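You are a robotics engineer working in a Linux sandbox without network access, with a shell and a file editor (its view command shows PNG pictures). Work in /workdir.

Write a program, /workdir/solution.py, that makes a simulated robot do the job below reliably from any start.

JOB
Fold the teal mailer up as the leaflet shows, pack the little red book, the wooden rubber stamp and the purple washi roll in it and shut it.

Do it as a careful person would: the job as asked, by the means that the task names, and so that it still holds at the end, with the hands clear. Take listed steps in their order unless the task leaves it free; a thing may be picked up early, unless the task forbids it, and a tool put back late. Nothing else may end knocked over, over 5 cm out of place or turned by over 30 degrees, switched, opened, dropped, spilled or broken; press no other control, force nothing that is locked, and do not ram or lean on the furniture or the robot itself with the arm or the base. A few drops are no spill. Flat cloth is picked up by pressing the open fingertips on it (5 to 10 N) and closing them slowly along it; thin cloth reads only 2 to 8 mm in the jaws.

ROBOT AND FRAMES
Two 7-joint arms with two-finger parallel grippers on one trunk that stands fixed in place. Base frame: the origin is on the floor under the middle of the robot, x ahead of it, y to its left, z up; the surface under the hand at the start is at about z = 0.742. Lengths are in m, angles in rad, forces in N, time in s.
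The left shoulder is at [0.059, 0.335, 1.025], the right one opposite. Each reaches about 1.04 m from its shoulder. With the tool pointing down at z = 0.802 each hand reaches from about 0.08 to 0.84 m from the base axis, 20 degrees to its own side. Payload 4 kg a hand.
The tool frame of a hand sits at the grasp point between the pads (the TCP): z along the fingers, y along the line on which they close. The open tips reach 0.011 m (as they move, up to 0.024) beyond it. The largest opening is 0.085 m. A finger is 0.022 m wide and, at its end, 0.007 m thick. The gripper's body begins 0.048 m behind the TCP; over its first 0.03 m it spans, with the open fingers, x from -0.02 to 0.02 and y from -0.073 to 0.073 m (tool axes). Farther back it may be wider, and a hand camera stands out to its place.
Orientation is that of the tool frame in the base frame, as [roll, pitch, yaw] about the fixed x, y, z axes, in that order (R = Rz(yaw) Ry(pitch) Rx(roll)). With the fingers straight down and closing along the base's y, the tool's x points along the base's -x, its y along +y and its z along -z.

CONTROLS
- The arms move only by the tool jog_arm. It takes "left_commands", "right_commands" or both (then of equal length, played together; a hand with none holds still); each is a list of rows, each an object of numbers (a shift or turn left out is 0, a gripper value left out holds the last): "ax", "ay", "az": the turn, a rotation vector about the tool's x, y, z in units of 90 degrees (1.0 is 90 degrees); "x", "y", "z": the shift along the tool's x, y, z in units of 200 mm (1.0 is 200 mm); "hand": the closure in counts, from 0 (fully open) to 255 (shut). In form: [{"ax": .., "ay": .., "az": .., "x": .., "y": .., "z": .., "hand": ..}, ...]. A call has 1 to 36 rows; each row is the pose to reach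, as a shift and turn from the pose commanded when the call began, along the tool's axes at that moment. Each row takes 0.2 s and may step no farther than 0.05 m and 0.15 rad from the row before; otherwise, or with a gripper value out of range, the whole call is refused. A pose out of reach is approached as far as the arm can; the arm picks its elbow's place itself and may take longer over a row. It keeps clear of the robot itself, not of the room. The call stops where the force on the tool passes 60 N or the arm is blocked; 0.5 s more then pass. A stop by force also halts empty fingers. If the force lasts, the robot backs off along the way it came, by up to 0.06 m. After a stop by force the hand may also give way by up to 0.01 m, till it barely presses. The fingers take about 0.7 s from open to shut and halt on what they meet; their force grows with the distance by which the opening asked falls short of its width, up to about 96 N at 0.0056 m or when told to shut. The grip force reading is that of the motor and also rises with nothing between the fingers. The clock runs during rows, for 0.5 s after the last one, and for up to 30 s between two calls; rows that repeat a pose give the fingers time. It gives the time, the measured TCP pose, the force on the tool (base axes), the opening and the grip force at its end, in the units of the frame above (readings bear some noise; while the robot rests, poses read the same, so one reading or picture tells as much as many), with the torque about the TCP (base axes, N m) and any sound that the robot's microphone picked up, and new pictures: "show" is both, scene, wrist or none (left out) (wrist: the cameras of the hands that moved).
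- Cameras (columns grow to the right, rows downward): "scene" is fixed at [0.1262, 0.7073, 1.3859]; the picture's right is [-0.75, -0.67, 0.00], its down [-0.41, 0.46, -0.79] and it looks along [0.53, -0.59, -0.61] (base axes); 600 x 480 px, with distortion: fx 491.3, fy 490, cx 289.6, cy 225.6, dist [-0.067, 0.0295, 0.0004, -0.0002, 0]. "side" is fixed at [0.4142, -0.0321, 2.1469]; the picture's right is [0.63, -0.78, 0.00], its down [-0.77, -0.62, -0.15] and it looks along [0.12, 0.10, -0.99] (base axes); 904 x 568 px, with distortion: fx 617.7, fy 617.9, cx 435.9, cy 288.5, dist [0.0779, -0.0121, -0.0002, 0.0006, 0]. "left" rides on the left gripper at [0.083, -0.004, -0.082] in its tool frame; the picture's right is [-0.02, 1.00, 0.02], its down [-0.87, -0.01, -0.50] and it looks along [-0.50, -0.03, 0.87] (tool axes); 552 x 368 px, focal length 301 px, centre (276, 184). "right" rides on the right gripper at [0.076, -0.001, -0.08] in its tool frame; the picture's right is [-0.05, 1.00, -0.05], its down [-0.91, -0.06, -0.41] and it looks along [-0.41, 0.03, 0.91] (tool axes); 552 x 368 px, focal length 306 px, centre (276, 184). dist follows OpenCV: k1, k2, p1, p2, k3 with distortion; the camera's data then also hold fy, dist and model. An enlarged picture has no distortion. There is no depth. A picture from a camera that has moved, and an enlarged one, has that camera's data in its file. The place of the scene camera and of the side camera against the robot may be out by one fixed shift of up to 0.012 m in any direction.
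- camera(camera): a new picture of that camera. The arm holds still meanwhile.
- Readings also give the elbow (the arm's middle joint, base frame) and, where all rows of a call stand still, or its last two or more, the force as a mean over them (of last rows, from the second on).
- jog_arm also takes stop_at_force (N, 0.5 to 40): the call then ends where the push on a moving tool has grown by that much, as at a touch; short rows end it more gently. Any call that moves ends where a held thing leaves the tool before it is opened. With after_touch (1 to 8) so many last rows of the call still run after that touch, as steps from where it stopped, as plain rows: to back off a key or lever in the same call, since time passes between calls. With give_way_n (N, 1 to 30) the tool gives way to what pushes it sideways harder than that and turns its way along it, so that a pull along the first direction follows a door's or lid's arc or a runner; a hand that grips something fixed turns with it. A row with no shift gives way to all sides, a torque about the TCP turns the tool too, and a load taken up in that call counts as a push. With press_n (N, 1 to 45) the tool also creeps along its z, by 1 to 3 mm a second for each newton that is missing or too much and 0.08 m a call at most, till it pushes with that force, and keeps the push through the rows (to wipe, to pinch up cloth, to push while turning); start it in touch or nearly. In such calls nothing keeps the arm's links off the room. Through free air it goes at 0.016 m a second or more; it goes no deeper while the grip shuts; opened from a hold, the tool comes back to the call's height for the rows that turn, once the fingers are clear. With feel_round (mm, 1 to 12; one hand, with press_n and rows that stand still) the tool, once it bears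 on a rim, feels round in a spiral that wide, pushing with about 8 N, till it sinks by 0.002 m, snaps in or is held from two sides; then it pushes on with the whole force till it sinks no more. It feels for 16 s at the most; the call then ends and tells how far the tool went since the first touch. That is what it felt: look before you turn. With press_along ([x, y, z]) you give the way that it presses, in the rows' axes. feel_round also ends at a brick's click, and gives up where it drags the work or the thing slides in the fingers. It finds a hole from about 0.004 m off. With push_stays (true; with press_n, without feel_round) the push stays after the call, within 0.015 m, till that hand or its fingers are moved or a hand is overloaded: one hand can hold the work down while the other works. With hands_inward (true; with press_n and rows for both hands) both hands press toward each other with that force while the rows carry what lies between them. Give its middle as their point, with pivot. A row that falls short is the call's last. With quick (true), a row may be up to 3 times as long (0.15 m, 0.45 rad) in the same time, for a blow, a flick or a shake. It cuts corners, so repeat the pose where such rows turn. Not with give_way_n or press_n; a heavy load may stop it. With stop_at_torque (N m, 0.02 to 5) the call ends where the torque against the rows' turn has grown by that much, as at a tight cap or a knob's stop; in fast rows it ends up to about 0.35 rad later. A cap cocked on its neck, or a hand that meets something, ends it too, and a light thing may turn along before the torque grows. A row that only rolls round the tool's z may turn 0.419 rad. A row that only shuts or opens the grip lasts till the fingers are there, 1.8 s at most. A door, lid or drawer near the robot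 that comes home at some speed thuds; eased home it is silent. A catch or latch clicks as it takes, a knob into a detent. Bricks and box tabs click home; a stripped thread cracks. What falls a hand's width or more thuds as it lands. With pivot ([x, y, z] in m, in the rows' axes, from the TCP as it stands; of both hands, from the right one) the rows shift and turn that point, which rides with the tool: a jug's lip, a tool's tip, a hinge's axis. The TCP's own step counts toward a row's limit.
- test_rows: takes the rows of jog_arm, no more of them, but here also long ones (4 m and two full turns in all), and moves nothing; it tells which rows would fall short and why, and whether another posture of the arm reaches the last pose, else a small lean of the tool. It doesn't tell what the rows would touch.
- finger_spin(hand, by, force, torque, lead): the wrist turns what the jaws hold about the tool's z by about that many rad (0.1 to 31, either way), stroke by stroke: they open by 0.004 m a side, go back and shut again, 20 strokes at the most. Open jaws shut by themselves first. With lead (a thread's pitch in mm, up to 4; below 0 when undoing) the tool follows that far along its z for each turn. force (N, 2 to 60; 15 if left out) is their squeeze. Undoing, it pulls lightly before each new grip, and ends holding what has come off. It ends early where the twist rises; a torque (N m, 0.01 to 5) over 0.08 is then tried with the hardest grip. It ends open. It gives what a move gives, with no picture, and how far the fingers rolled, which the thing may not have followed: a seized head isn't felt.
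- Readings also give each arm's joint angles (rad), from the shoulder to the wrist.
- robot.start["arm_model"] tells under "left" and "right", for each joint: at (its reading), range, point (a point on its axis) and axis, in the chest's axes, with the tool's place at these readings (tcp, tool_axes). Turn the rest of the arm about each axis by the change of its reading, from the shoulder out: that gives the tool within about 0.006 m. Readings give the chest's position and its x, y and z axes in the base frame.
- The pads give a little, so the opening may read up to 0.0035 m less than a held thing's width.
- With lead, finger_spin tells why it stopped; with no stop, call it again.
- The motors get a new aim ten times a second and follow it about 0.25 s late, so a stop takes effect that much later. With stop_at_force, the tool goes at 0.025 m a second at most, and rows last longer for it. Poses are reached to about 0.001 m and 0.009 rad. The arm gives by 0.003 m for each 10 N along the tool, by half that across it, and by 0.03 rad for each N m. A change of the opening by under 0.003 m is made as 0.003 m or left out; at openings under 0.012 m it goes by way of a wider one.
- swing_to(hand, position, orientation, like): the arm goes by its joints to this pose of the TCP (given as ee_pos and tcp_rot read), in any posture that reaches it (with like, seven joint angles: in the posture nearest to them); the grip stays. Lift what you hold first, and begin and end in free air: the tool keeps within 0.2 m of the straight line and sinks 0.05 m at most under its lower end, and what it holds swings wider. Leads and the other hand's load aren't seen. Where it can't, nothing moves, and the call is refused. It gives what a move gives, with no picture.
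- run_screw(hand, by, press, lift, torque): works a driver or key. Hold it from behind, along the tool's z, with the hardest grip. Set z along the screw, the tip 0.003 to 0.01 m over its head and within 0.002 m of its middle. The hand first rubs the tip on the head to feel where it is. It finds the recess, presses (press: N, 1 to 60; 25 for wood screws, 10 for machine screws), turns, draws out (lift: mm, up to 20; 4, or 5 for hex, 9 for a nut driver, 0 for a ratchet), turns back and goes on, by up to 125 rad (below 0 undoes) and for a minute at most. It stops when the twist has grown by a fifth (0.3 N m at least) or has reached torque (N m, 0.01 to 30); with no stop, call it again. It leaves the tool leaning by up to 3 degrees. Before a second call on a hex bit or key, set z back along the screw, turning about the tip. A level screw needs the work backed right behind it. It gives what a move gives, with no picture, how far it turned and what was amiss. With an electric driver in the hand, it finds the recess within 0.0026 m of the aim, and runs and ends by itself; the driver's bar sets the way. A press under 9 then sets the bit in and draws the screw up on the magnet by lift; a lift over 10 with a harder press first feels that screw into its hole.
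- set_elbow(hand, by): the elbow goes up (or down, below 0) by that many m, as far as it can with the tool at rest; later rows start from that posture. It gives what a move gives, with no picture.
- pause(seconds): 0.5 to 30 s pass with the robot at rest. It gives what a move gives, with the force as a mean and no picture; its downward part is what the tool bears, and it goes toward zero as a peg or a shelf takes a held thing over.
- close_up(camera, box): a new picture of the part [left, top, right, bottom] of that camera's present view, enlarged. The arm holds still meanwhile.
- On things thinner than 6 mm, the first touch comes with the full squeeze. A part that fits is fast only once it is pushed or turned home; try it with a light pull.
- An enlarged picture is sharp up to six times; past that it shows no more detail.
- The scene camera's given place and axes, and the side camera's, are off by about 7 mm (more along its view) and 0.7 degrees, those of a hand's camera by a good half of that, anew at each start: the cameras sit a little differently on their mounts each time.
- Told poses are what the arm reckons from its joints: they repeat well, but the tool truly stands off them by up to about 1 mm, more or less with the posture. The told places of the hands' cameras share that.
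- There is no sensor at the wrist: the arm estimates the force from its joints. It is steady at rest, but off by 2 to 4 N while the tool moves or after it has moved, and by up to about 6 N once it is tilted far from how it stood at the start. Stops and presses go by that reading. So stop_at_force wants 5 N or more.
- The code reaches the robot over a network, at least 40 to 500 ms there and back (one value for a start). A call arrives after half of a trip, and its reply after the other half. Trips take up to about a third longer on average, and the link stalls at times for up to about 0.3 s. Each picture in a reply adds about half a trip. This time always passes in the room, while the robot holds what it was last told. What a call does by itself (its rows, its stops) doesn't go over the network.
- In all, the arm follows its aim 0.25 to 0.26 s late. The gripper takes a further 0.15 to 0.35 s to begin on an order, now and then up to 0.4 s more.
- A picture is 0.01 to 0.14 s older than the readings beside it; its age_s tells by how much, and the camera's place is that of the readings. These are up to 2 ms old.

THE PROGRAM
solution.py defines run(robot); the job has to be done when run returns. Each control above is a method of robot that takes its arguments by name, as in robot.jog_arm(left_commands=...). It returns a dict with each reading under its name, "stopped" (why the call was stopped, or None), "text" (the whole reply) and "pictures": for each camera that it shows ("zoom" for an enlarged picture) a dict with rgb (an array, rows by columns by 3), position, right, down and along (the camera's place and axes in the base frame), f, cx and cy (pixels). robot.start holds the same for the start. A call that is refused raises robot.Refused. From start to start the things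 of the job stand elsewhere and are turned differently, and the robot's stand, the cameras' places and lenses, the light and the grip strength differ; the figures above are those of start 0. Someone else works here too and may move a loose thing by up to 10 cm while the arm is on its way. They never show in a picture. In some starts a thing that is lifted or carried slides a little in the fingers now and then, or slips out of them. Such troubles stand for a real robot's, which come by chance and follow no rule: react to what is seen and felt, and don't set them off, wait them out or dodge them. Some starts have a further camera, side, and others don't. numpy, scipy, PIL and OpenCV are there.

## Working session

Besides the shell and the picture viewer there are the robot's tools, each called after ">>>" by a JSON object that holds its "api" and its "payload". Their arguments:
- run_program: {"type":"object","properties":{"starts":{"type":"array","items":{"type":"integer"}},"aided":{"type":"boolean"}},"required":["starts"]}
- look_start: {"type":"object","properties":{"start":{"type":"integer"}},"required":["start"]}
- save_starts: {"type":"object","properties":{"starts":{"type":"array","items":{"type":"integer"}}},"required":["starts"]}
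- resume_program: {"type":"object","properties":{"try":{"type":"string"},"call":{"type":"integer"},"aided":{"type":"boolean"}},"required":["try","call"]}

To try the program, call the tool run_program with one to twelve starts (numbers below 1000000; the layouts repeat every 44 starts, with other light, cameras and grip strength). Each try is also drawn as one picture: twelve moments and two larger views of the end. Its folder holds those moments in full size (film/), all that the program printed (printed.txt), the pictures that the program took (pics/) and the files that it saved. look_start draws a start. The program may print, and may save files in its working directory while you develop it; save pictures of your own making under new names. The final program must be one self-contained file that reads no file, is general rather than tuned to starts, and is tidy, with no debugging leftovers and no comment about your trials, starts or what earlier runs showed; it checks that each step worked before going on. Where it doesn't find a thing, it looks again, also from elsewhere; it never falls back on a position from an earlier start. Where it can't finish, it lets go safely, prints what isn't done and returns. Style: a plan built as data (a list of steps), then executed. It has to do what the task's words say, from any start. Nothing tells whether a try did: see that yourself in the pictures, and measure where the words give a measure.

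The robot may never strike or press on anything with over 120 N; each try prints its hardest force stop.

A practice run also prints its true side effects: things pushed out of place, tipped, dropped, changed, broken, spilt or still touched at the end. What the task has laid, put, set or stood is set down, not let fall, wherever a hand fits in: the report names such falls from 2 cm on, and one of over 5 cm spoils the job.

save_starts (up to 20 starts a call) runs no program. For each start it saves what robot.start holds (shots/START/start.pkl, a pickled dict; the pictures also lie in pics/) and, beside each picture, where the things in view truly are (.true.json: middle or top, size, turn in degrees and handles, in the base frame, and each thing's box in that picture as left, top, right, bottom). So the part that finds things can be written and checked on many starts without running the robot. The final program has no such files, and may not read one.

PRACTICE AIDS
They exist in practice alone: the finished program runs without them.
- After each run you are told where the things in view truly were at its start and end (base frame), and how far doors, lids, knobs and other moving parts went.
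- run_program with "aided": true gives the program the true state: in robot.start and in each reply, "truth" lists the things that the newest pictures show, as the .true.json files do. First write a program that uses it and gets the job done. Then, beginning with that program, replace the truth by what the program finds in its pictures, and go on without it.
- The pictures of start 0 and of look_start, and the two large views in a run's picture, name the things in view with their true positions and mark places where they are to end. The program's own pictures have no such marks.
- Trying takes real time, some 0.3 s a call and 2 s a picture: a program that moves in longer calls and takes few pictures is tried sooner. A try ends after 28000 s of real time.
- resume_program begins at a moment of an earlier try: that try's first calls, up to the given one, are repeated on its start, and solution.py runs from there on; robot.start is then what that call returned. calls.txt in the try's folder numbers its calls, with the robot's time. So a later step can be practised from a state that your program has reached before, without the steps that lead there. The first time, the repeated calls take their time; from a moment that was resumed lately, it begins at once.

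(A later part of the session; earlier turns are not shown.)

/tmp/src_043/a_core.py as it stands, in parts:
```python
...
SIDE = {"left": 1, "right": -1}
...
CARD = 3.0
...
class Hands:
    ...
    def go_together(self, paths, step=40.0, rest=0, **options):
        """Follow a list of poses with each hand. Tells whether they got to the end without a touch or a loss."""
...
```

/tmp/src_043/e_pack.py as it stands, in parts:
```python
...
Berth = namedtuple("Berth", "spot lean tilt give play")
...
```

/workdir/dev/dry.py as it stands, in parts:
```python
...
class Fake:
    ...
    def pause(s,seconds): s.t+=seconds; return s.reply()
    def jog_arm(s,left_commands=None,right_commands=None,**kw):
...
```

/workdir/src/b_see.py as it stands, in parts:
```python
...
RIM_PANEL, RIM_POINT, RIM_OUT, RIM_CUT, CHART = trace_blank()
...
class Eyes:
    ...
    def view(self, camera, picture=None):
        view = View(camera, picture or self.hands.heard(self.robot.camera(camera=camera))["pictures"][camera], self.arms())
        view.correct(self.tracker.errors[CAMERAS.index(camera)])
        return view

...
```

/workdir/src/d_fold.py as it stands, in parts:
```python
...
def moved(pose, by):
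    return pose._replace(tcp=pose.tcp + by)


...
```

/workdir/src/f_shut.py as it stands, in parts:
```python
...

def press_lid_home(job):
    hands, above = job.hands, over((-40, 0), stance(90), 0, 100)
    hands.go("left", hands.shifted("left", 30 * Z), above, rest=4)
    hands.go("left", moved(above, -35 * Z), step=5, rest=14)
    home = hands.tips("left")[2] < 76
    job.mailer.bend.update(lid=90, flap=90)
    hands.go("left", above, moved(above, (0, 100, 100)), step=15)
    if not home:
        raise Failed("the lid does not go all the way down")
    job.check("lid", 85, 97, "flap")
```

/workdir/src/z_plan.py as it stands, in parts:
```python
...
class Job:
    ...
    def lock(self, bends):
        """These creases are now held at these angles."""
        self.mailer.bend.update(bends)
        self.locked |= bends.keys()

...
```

View /workdir/runs/046_start88/film.png

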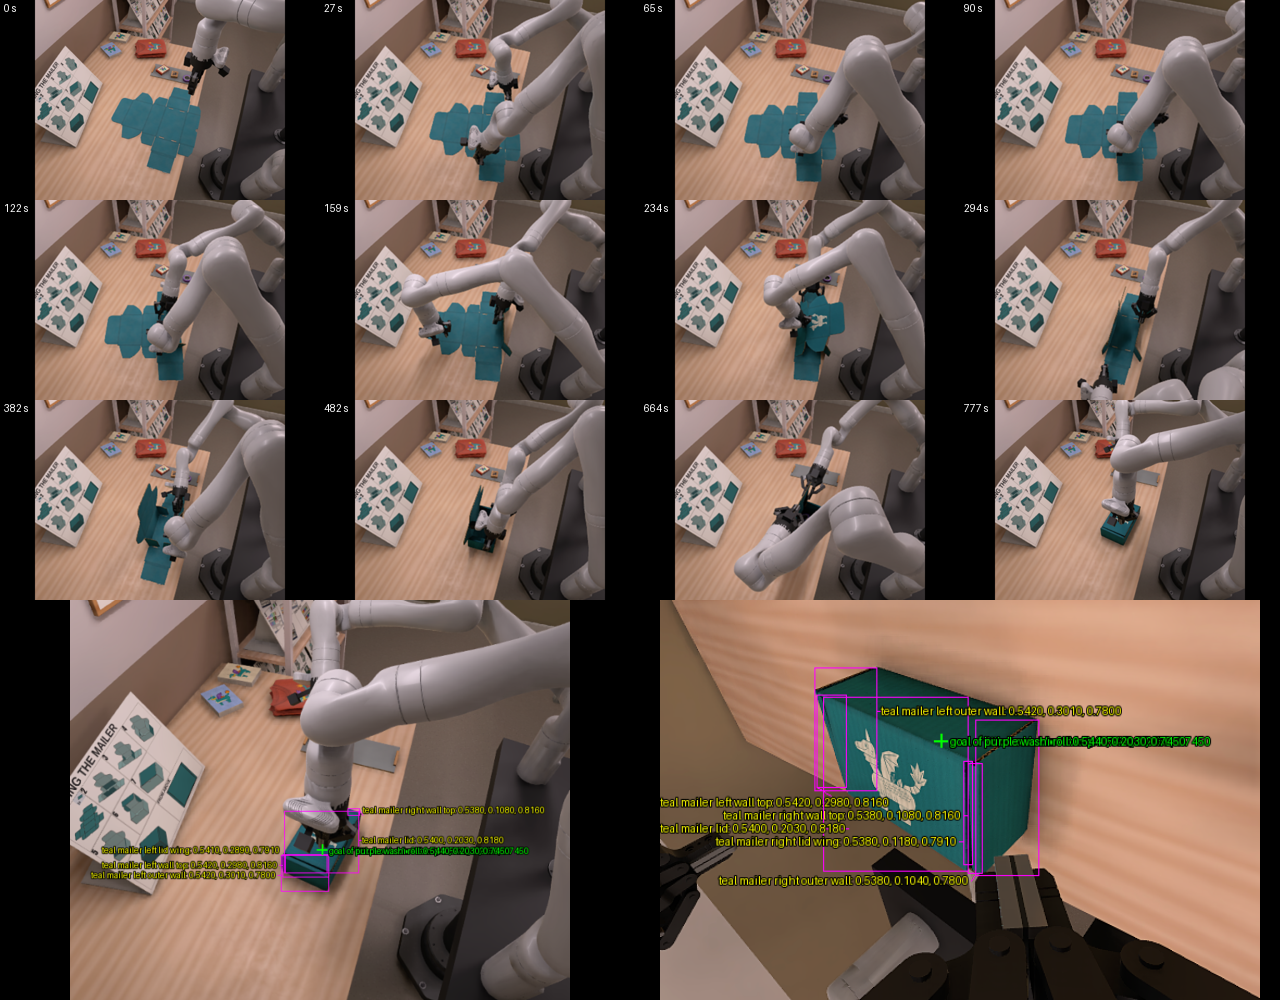

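```bash
cd /workdir && ls runs/046_start88/pics | grep png | tail -8; python3 - <<'E'
import glob
from PIL import Image
ims=[]
for s in (88,99):
    fs=sorted(glob.glob(f'runs/046_start{s}/pics/*.png'))[-3:]
    ims+= [Image.open(f).convert('RGB').resize((520,360)) for f in fs]
W=Image.new('RGB',(1560,720))
for i,im in enumerate(ims): W.paste(im,((i%3)*520,(i//3)*360))
W.save('/tmp/a.png')
E
dev/s 45 45 32 | cut -c1-220; dev/s 45 60 32 | cut -c1-220; grep -h "press_lid_home" runs/04[345]_*/log.txt runs/04[345]_*/*/log.txt 2>/dev/null | awk 'NR%3==2' | cut -c1-120 | head -30
```

```text
490_left.png
491_right.png
494_zoom.png
495_left.png
496_right.png
500_zoom.png
501_left.png
502_right.png
# 045_start45
== 32 press the lid home
387 651s press_lid_home L(-39.8 -0.4 99.6) e(0.0 -0.4 -0.4) F(1 -1 2) w0.0
388 656s press_lid_home L(-38.8 -1.0 72.1) e(1.0 -0.9 7.1) F(-3 0 18) w0.0
389 659s press_lid_home L(-39.4 100.2 199.4) e(0.5 0.2 -0.6) F(1 -1 0) w0.0
392 LOOK(0 0 0) 0.93
# 045_start60
== 32 press the lid home
390 805s press_lid_home L(-39.9 0.5 100.8) e(0.1 0.5 0.8) F(2 1 0) w0.0
391 810s press_lid_home L(-38.6 0.8 71.5) e(1.2 0.9 6.5) F(-2 1 14) w0.0
392 815s press_lid_home L(-39.7 100.4 199.6) e(0.3 0.5 -0.4) F(0 -1 -1) w0.0
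395 LOOK(2 -1 1) 0.86
416 699s press_lid_home L(-31.1 -17.2 81.2) e(0.4 1.0 3.0) F(-0 -1 6) w79.6
423 713s press_lid_home L(-41.0 100.6 200.1) e(-1.1 0.6 0.1) F(0 -0 1) w0.0
386 644s press_lid_home L(-38.0 -0.2 105.1) e(1.5 -0.3 4.5) F(1 -0 8) w29.9 g63
389 651s press_lid_home L(-40.1 40.7 140.7) e(-0.1 -59.3 -59.3) F(1 -1 0) w0.0 J(0.4 0.4 0.3 1.8 -0.1 0.9 -1.6) R(88.8 -
377 811s press_lid_home L(-24.6 -20.8 94.1) e(1.8 -0.3 2.1) F(1 1 3) w79.1
384 828s press_lid_home L(-40.0 -0.4 71.5) e(-0.2 -0.3 6.5) F(-7 2 17) w0.0
372 708s press_lid_home L(-35.7 -19.9 76.5) e(-0.6 0.3 1.0) F(1 -1 5) w78.9
379 722s press_lid_home L(-40.5 100.9 199.8) e(-0.6 0.9 -0.2) F(1 1 0) w0.0
381 682s press_lid_home L(-39.8 -0.2 105.5) e(-0.3 -0.1 4.8) F(-4 1 10) w32.4 g47
384 690s press_lid_home L(-39.4 5.2 103.5) e(0.5 -94.8 -96.5) F(0 1 -0) w0.0 J(0.5 0.5 0.3 1.9 -0.2 0.8 -1.7)
370 776s press_lid_home L(-25.0 -20.0 92.4) e(0.6 -0.2 0.3) F(2 -2 0) w78.4
377 792s press_lid_home L(-39.7 0.3 71.4) e(0.2 0.3 6.4) F(-4 1 14) w0.0
380 692s press_lid_home L(-31.0 -19.0 79.6) e(1.2 0.7 2.2) F(0 0 4) w78.5
387 704s press_lid_home L(-39.1 -0.5 76.2) e(0.7 -0.4 11.2) F(-4 4 26) w0.0
380 647s press_lid_home L(-25.7 -20.3 91.7) e(0.3 -0.2 -0.3) F(4 2 2) w78.5
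387 660s press_lid_home L(-39.8 -0.3 71.4) e(0.0 -0.3 6.4) F(-4 2 18) w0.0
379 665s press_lid_home L(-33.1 -17.5 79.8) e(-0.2 1.2 2.8) F(0 -4 2) w78.9
386 678s press_lid_home L(-40.5 101.2 200.9) e(-0.6 1.2 0.9) F(1 -5 -2) w0.0
373 609s press_lid_home L(-39.9 0.0 100.5) e(-0.0 0.1 0.5) F(0 0 -0) w0.0
371 620s press_lid_home L(-25.4 -20.3 93.0) e(0.6 -0.3 0.8) F(3 1 3) w79.2
378 634s press_lid_home L(-40.1 -0.1 71.6) e(-0.2 -0.1 6.6) F(-2 1 17) w0.0
384 659s press_lid_home L(-38.9 -0.4 71.4) e(0.9 -0.3 6.4) F(-3 2 12) w0.0
388 656s press_lid_home L(-38.8 -1.0 72.1) e(1.0 -0.9 7.1) F(-3 -0 18) w0.0
382 686s press_lid_home L(-39.7 0.6 71.9) e(0.3 0.7 6.9) F(-5 4 16) w0.0
388 703s press_lid_home L(-39.2 0.5 71.5) e(0.8 0.6 6.5) F(-3 2 15) w0.0
391 647s press_lid_home L(-40.1 0.2 71.5) e(-0.2 0.3 6.5) F(-3 0 12) w0.0
398 709s press_lid_home L(-39.2 0.4 71.2) e(0.8 0.5 6.2) F(-3 -3 14) w0.0
391 810s press_lid_home L(-38.6 0.8 71.5) e(1.2 0.9 6.5) F(-2 1 14) w0.0
378 639s press_lid_home L(-39.6 0.2 71.6) e(0.4 0.2 6.6) F(-2 3 16) w0.0
374 719s press_lid_home L(-39.4 0.4 71.4) e(0.5 0.5 6.4) F(-2 0 14) w0.0
```

View /tmp/a.png

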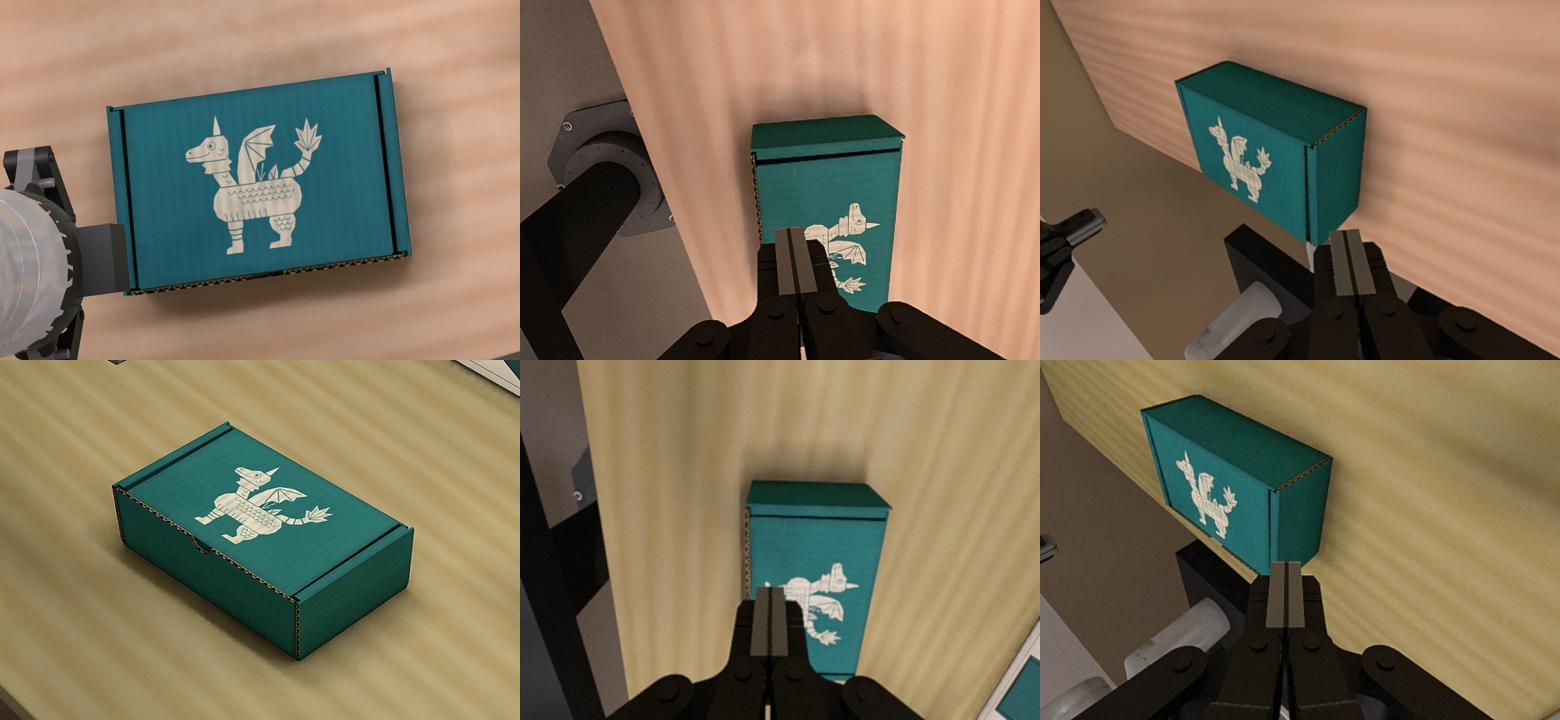

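```bash
cd /workdir && cp solution.py dev/final_046.py && cat > solution.py <<'E'
import numpy as np
def run(robot):
    def lid(tag):
        r=robot.camera(camera="left"); T={t['name']:t for t in r['truth']}
        print(tag, *[f"{n[12:]}={T[n]['now']}" for n in ('teal mailer lid','teal mailer tuck flap','teal mailer back wall') if n in T])
    def go(pts,rest=0):
        rows=[dict(x=x/200,z=z/200) for x,z in pts]; r=robot.jog_arm(left_commands=rows+rows[-1:]*rest); return r
    def watch(tag):
        lid(tag+' 0')
        for t in (2,5,15): robot.pause(seconds=t); lid(f'{tag} +{t}')
    watch('after')
    go([(-20*k,20*k) for k in range(1,6)])
    for hold in (5,25):
        r=go([(0,5*k) for k in range(1,8)],3); print(r['left_wrist_force']); lid('pressed'); robot.pause(seconds=hold)
        go([(0,-2*k) for k in range(1,11)]+[(0,-35)]); watch(f'hold{hold}')
E
```

```text
(no output)
```

>>> {"api": "resume_program", "payload": {"try": "046_start88", "call": 451, "aided": true}}

```text
start 88: the program ran to its end; ended at 897 s after 30 calls; force stops 0; side effects: none; picture: runs/047_start88/film.png
truly, at the start (base frame, m): teal mailer middle [0.489, 0.172, 0.743], turned -82.0 degrees; little red book middle [0.691, -0.164, 0.755], turned -112.0 degrees; teal mailer inside top [0.493, 0.172, 0.745], turned -82.0 degrees; wooden rubber stamp middle [0.609, -0.157, 0.756], turned -76.0 degrees; purple washi roll middle [0.526, -0.159, 0.755], turned 110.0 degrees; teal mailer front wall middle [0.395, 0.159, 0.743], turned to -0.0 degrees (shut 90.0, open 0.0); order board middle [0.607, -0.17, 0.748], turned -82.0 degrees; teal mailer left front ear middle [0.38, 0.28, 0.743], turned to -0.0 degrees (shut 90.0, open 0.0); teal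 mailer right front ear middle [0.412, 0.039, 0.743], turned to -0.0 degrees (shut 90.0, open 0.0); teal mailer left outer wall middle [0.471, 0.306, 0.743], turned to -0.0 degrees (shut 90.0, open 0.0); teal mailer right outer wall middle [0.507, 0.038, 0.743], turned to -0.0 degrees (shut 90.0, open 0.0); teal mailer back wall middle [0.584, 0.185, 0.743], turned to -0.0 degrees (shut 90.0, open 0.0); teal mailer right inner wall middle [0.518, -0.04, 0.743], turned to 0.0 degrees (shut 90.0, open 0.0); teal mailer left wall top middle [0.466, 0.345, 0.743], turned to 0.0 degrees (shut 90.0, open 0.0); teal mailer right wall top middle [0.513, -0.001, 0.743], turned to 0.0 degrees (shut 90.0, open 0.0); teal mailer left back ear middle [0.567, 0.305, 0.743], turned to 0.0 degrees (shut 90.0, open 0.0)
truly, at the end (base frame, m): teal mailer middle [0.54, 0.202, 0.743], turned -91.0 degrees; little red book middle [0.54, 0.252, 0.752], turned -4.0 degrees; teal mailer inside top [0.544, 0.202, 0.745], turned -91.0 degrees; wooden rubber stamp middle [0.516, 0.173, 0.753], turned -93.0 degrees; purple washi roll middle [0.563, 0.168, 0.752], turned 132.0 degrees; teal mailer lid middle [0.541, 0.202, 0.815], turned to 89.7 degrees (shut 90.0, open 0.0); teal mailer tuck flap middle [0.484, 0.203, 0.782], turned to 89.9 degrees (shut 90.0, open 0.0); teal mailer front wall middle [0.481, 0.204, 0.779], turned to 89.4 degrees (shut 90.0, open 0.0); teal mailer left wall top middle [0.542, 0.298, 0.816], turned to 88.6 degrees (shut 90.0, open 0.0); teal mailer right wall top middle [0.539, 0.107, 0.816], turned to 85.5 degrees (shut 90.0, open 0.0); teal mailer left lid wing middle [0.543, 0.288, 0.788], turned to 92.9 degrees (shut 90.0, open 0.0); teal mailer right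 lid wing middle [0.54, 0.117, 0.788], turned to 93.3 degrees (shut 90.0, open 0.0); teal mailer right front ear middle [0.506, 0.108, 0.779], turned to 89.5 degrees (shut 90.0, open 0.0); teal mailer left inner wall middle [0.542, 0.294, 0.78], turned to 90.8 degrees (shut 90.0, open 0.0); teal mailer back wall middle [0.599, 0.201, 0.78], turned to 90.9 degrees (shut 90.0, open 0.0); teal mailer right inner wall middle [0.539, 0.111, 0.781], turned to 93.9 degrees (shut 90.0, open 0.0)
truly, parts that move: teal mailer front wall turns from 90 (shut) to 0 (open) degrees: -0 at the start, -0 to 161.5 on the way, 89.4 at the end; teal mailer left front ear turns from 90 (shut) to 0 (open) degrees: -0 at the start, -78.7 to 172 on the way, 89.5 at the end; teal mailer right front ear turns from 90 (shut) to 0 (open) degrees: -0 at the start, -78.7 to 168.7 on the way, 89.5 at the end; teal mailer left outer wall turns from 90 (shut) to 0 (open) degrees: -0 at the start, -0 to 90.4 on the way, 89.6 at the end; teal mailer right outer wall turns from 90 (shut) to 0 (open) degrees: -0 at the start, -0 to 90.3 on the way, 89.6 at the end; teal mailer back wall turns from 90 (shut) to 0 (open) degrees: -0 at the start, -0 to 151.9 on the way, 90.9 at the end; teal mailer right inner wall turns from 90 (shut) to 0 (open) degrees: 0 at the start, 0 to 109.5 on the way, 93.9 at the end; teal mailer left wall top turns from 90 (shut) to 0 (open) degrees: 0 at the start, 0 to 99.3 on the way, 88.6 at the end
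after 0 lid=86.8
after +2 lid=86.8
after +5 lid=86.8
after +15 lid=86.8
[-0.7, 1.1, 11.2]
pressed lid=91.5 tuck flap=88.1 back wall=90.8
hold5 0 lid=89.3 tuck flap=90.4 back wall=90.9
hold5 +2 lid=89.3 tuck flap=90.4 back wall=90.9
hold5 +5 lid=89.3 tuck flap=90.4 back wall=90.9
hold5 +15 lid=89.3 tuck flap=90.4 back wall=90.9
[-2.3, 0.8, 12.1]
pressed lid=91.5 tuck flap=88.1 back wall=90.8
hold25 0 lid=89.7 tuck flap=89.9 back wall=90.9
hold25 +2 lid=89.7 tuck flap=89.9 back wall=90.9
hold25 +5 lid=89.7 tuck flap=89.9 back wall=90.9
hold25 +15 lid=89.7 tuck flap=89.9 back wall=90.9
```

```bash
cd /workdir && python3 - <<'E'
def sub(f,a,b):
    s=open(f).read(); assert s.count(a)==1,(f,a,s.count(a)); open(f,'w').write(s.replace(a,b))
sub('src/f_shut.py','''def press_lid_home(job):
''','''def press_lid_home(job):
    """Keep the lid down till its crease has set, and ease off slowly so that it does not spring up."""
''')
sub('src/f_shut.py','step=5, rest=14)','step=5, rest=60)')
sub('src/f_shut.py','''    hands.go("left", above, moved(above, (0, 100, 100)), step=15)''','''    hands.go("left", moved(above, -15 * Z), step=2)
    hands.go("left", above, moved(above, (0, 100, 100)), step=15)''')
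E
dev/final; cp solution.py /tmp/before_wrap.py; awk 'length>140{print FILENAME":"FNR": "$0}' src/*.py
```

```text
unused def run
1665 lines 163 max width 12 over 140
src/b_see.py:30:             lens, plain = (np.array([[self.focal, 0, self.centre[0]], [0, f, self.centre[1]], [0, 0, 1]]) for f in (picture["fy"], self.focal))
src/b_see.py:85:         _, match, _, (column, row) = cv2.minMaxLoc(cv2.filter2D(evidence, -1, pattern / np.abs(pattern).sum() * 2, borderType=cv2.BORDER_CONSTANT))
src/b_see.py:151:         cut_shows = RIM_CUT[chosen] & (CARD * cut_facing > np.maximum(1.5, 2 * distance / view.focal)) & (near > distance) & (beyond > distance - 15)
src/b_see.py:231:         tries = [minimize(misfit, np.zeros(3), method="Nelder-Mead", options=dict(initial_simplex=np.eye(4, 3) * by, xatol=1, fatol=1)) for by in (40, -40)]
src/b_see.py:309:         return np.vstack([arm_shape(hand, self.hands.read_pose(hand), np.array(self.hands.reading[hand + "_elbow"]) * 1000) for hand in SIDE])
src/d_fold.py:26:         aside = [pose._replace(tcp=pose.tcp + SIDE[hand] * Y * max(0, 230 - SIDE[hand] * (pose.tcp - 60 * pose.rotation[:, 2])[1])) for pose in raised]
src/d_fold.py:391:         job.lock({"front": 90, **{f"{hand} {part}": 90 for part in ("outer", "front ear", "back ear")}, hand + " top": 73, hand + " inner": 107})
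src/e_pack.py:8: BERTHS = {"book": Berth((5, 12), -5, 0, (-8, 2), 6), "stamp": Berth((-21, -27), 0, 7, (-8, 12), 2), "roll": Berth((29, -29), -11, 8, (-12, 1), 3)}
src/f_shut.py:66:     job.hands.go_freely({hand: [moved(backing, (20, 200 * s - backing.tcp[1], 110)), moved(backing, (20, 140 * s - backing.tcp[1], 0)), moved(backing, 20 * X)]})
src/f_shut.py:73:     job.hands.go(hand, moved(backing, 12 * X), moved(backing, (20, 140 * s - backing.tcp[1], 0)), moved(backing, (20, 200 * s - backing.tcp[1], 110)))
src/f_shut.py:119:     hands.go("left", *[astride_ridge(mailer, radius, tip[1], angle, flap + (TUCKED - flap) * part, slack * (1 - part)) for angle, part in parts.items()], rest=2)
src/z_plan.py:76:     hands.go_together({hand: [over((35 * s, 120 * s - 50), places[hand].rotation, 0, height) for height in (50, 16)] for hand, s in SIDE.items()}, step=25, rest=3)
```

```bash
cd /workdir && python3 - <<'E'
def brk(f,n,at,col_mark):
    L=open(f).read().split('\n'); l=L[n-1]; i=l.rindex(at); ind=l.index(col_mark)+len(col_mark)
    L[n-1]=l[:i].rstrip()+'\n'+' '*ind+l[i:]; open(f,'w').write('\n'.join(L))
def sub(f,a,b):
    s=open(f).read(); assert s.count(a)==1,(f,a,s.count(a)); open(f,'w').write(s.replace(a,b))
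b='src/b_see.py'
brk(b,309,'for hand in SIDE','np.vstack([')
brk(b,231,'for by in','tries = [')
brk(b,85,'borderType','cv2.filter2D(')
brk(b,30,'for f in','lens, plain = (')
sub(b,'cut_shows = RIM_CUT[chosen] & (CARD * cut_facing > np.maximum(1.5, 2 * distance / view.focal)) & (near > distance) & (beyond > distance - 15)',
 'cut_shows = (RIM_CUT[chosen] & (CARD * cut_facing > np.maximum(1.5, 2 * distance / view.focal))\n                     & (near > distance) & (beyond > distance - 15))')
d='src/d_fold.py'
brk(d,391,'hand + " top"','job.lock({')
brk(d,26,'for pose in raised','aside = [')
sub('src/e_pack.py','BERTHS = {"book": Berth((5, 12), -5, 0, (-8, 2), 6), "stamp": Berth((-21, -27), 0, 7, (-8, 12), 2), "roll": Berth((29, -29), -11, 8, (-12, 1), 3)}',
 'BERTHS = {\n    "book": Berth((5, 12), -5, 0, (-8, 2), 6),\n    "stamp": Berth((-21, -27), 0, 7, (-8, 12), 2),\n    "roll": Berth((29, -29), -11, 8, (-12, 1), 3),\n}')
f='src/f_shut.py'
brk(f,119,'for angle, part in','*[')
brk(f,73,'moved(backing, (20, 200','job.hands.go(')
brk(f,66,'moved(backing, (20, 140','{hand: [')
brk('src/z_plan.py',76,'for hand, s in','hands.go_together({')
E
dev/final; python3 - <<'E'
import ast
print('same code:',ast.dump(ast.parse(open('/tmp/before_wrap.py').read()))==ast.dump(ast.parse(open('/workdir/solution.py').read())))
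E
```

```text
unused def run
1680 lines 140 max width 0 over 140
same code: True
```

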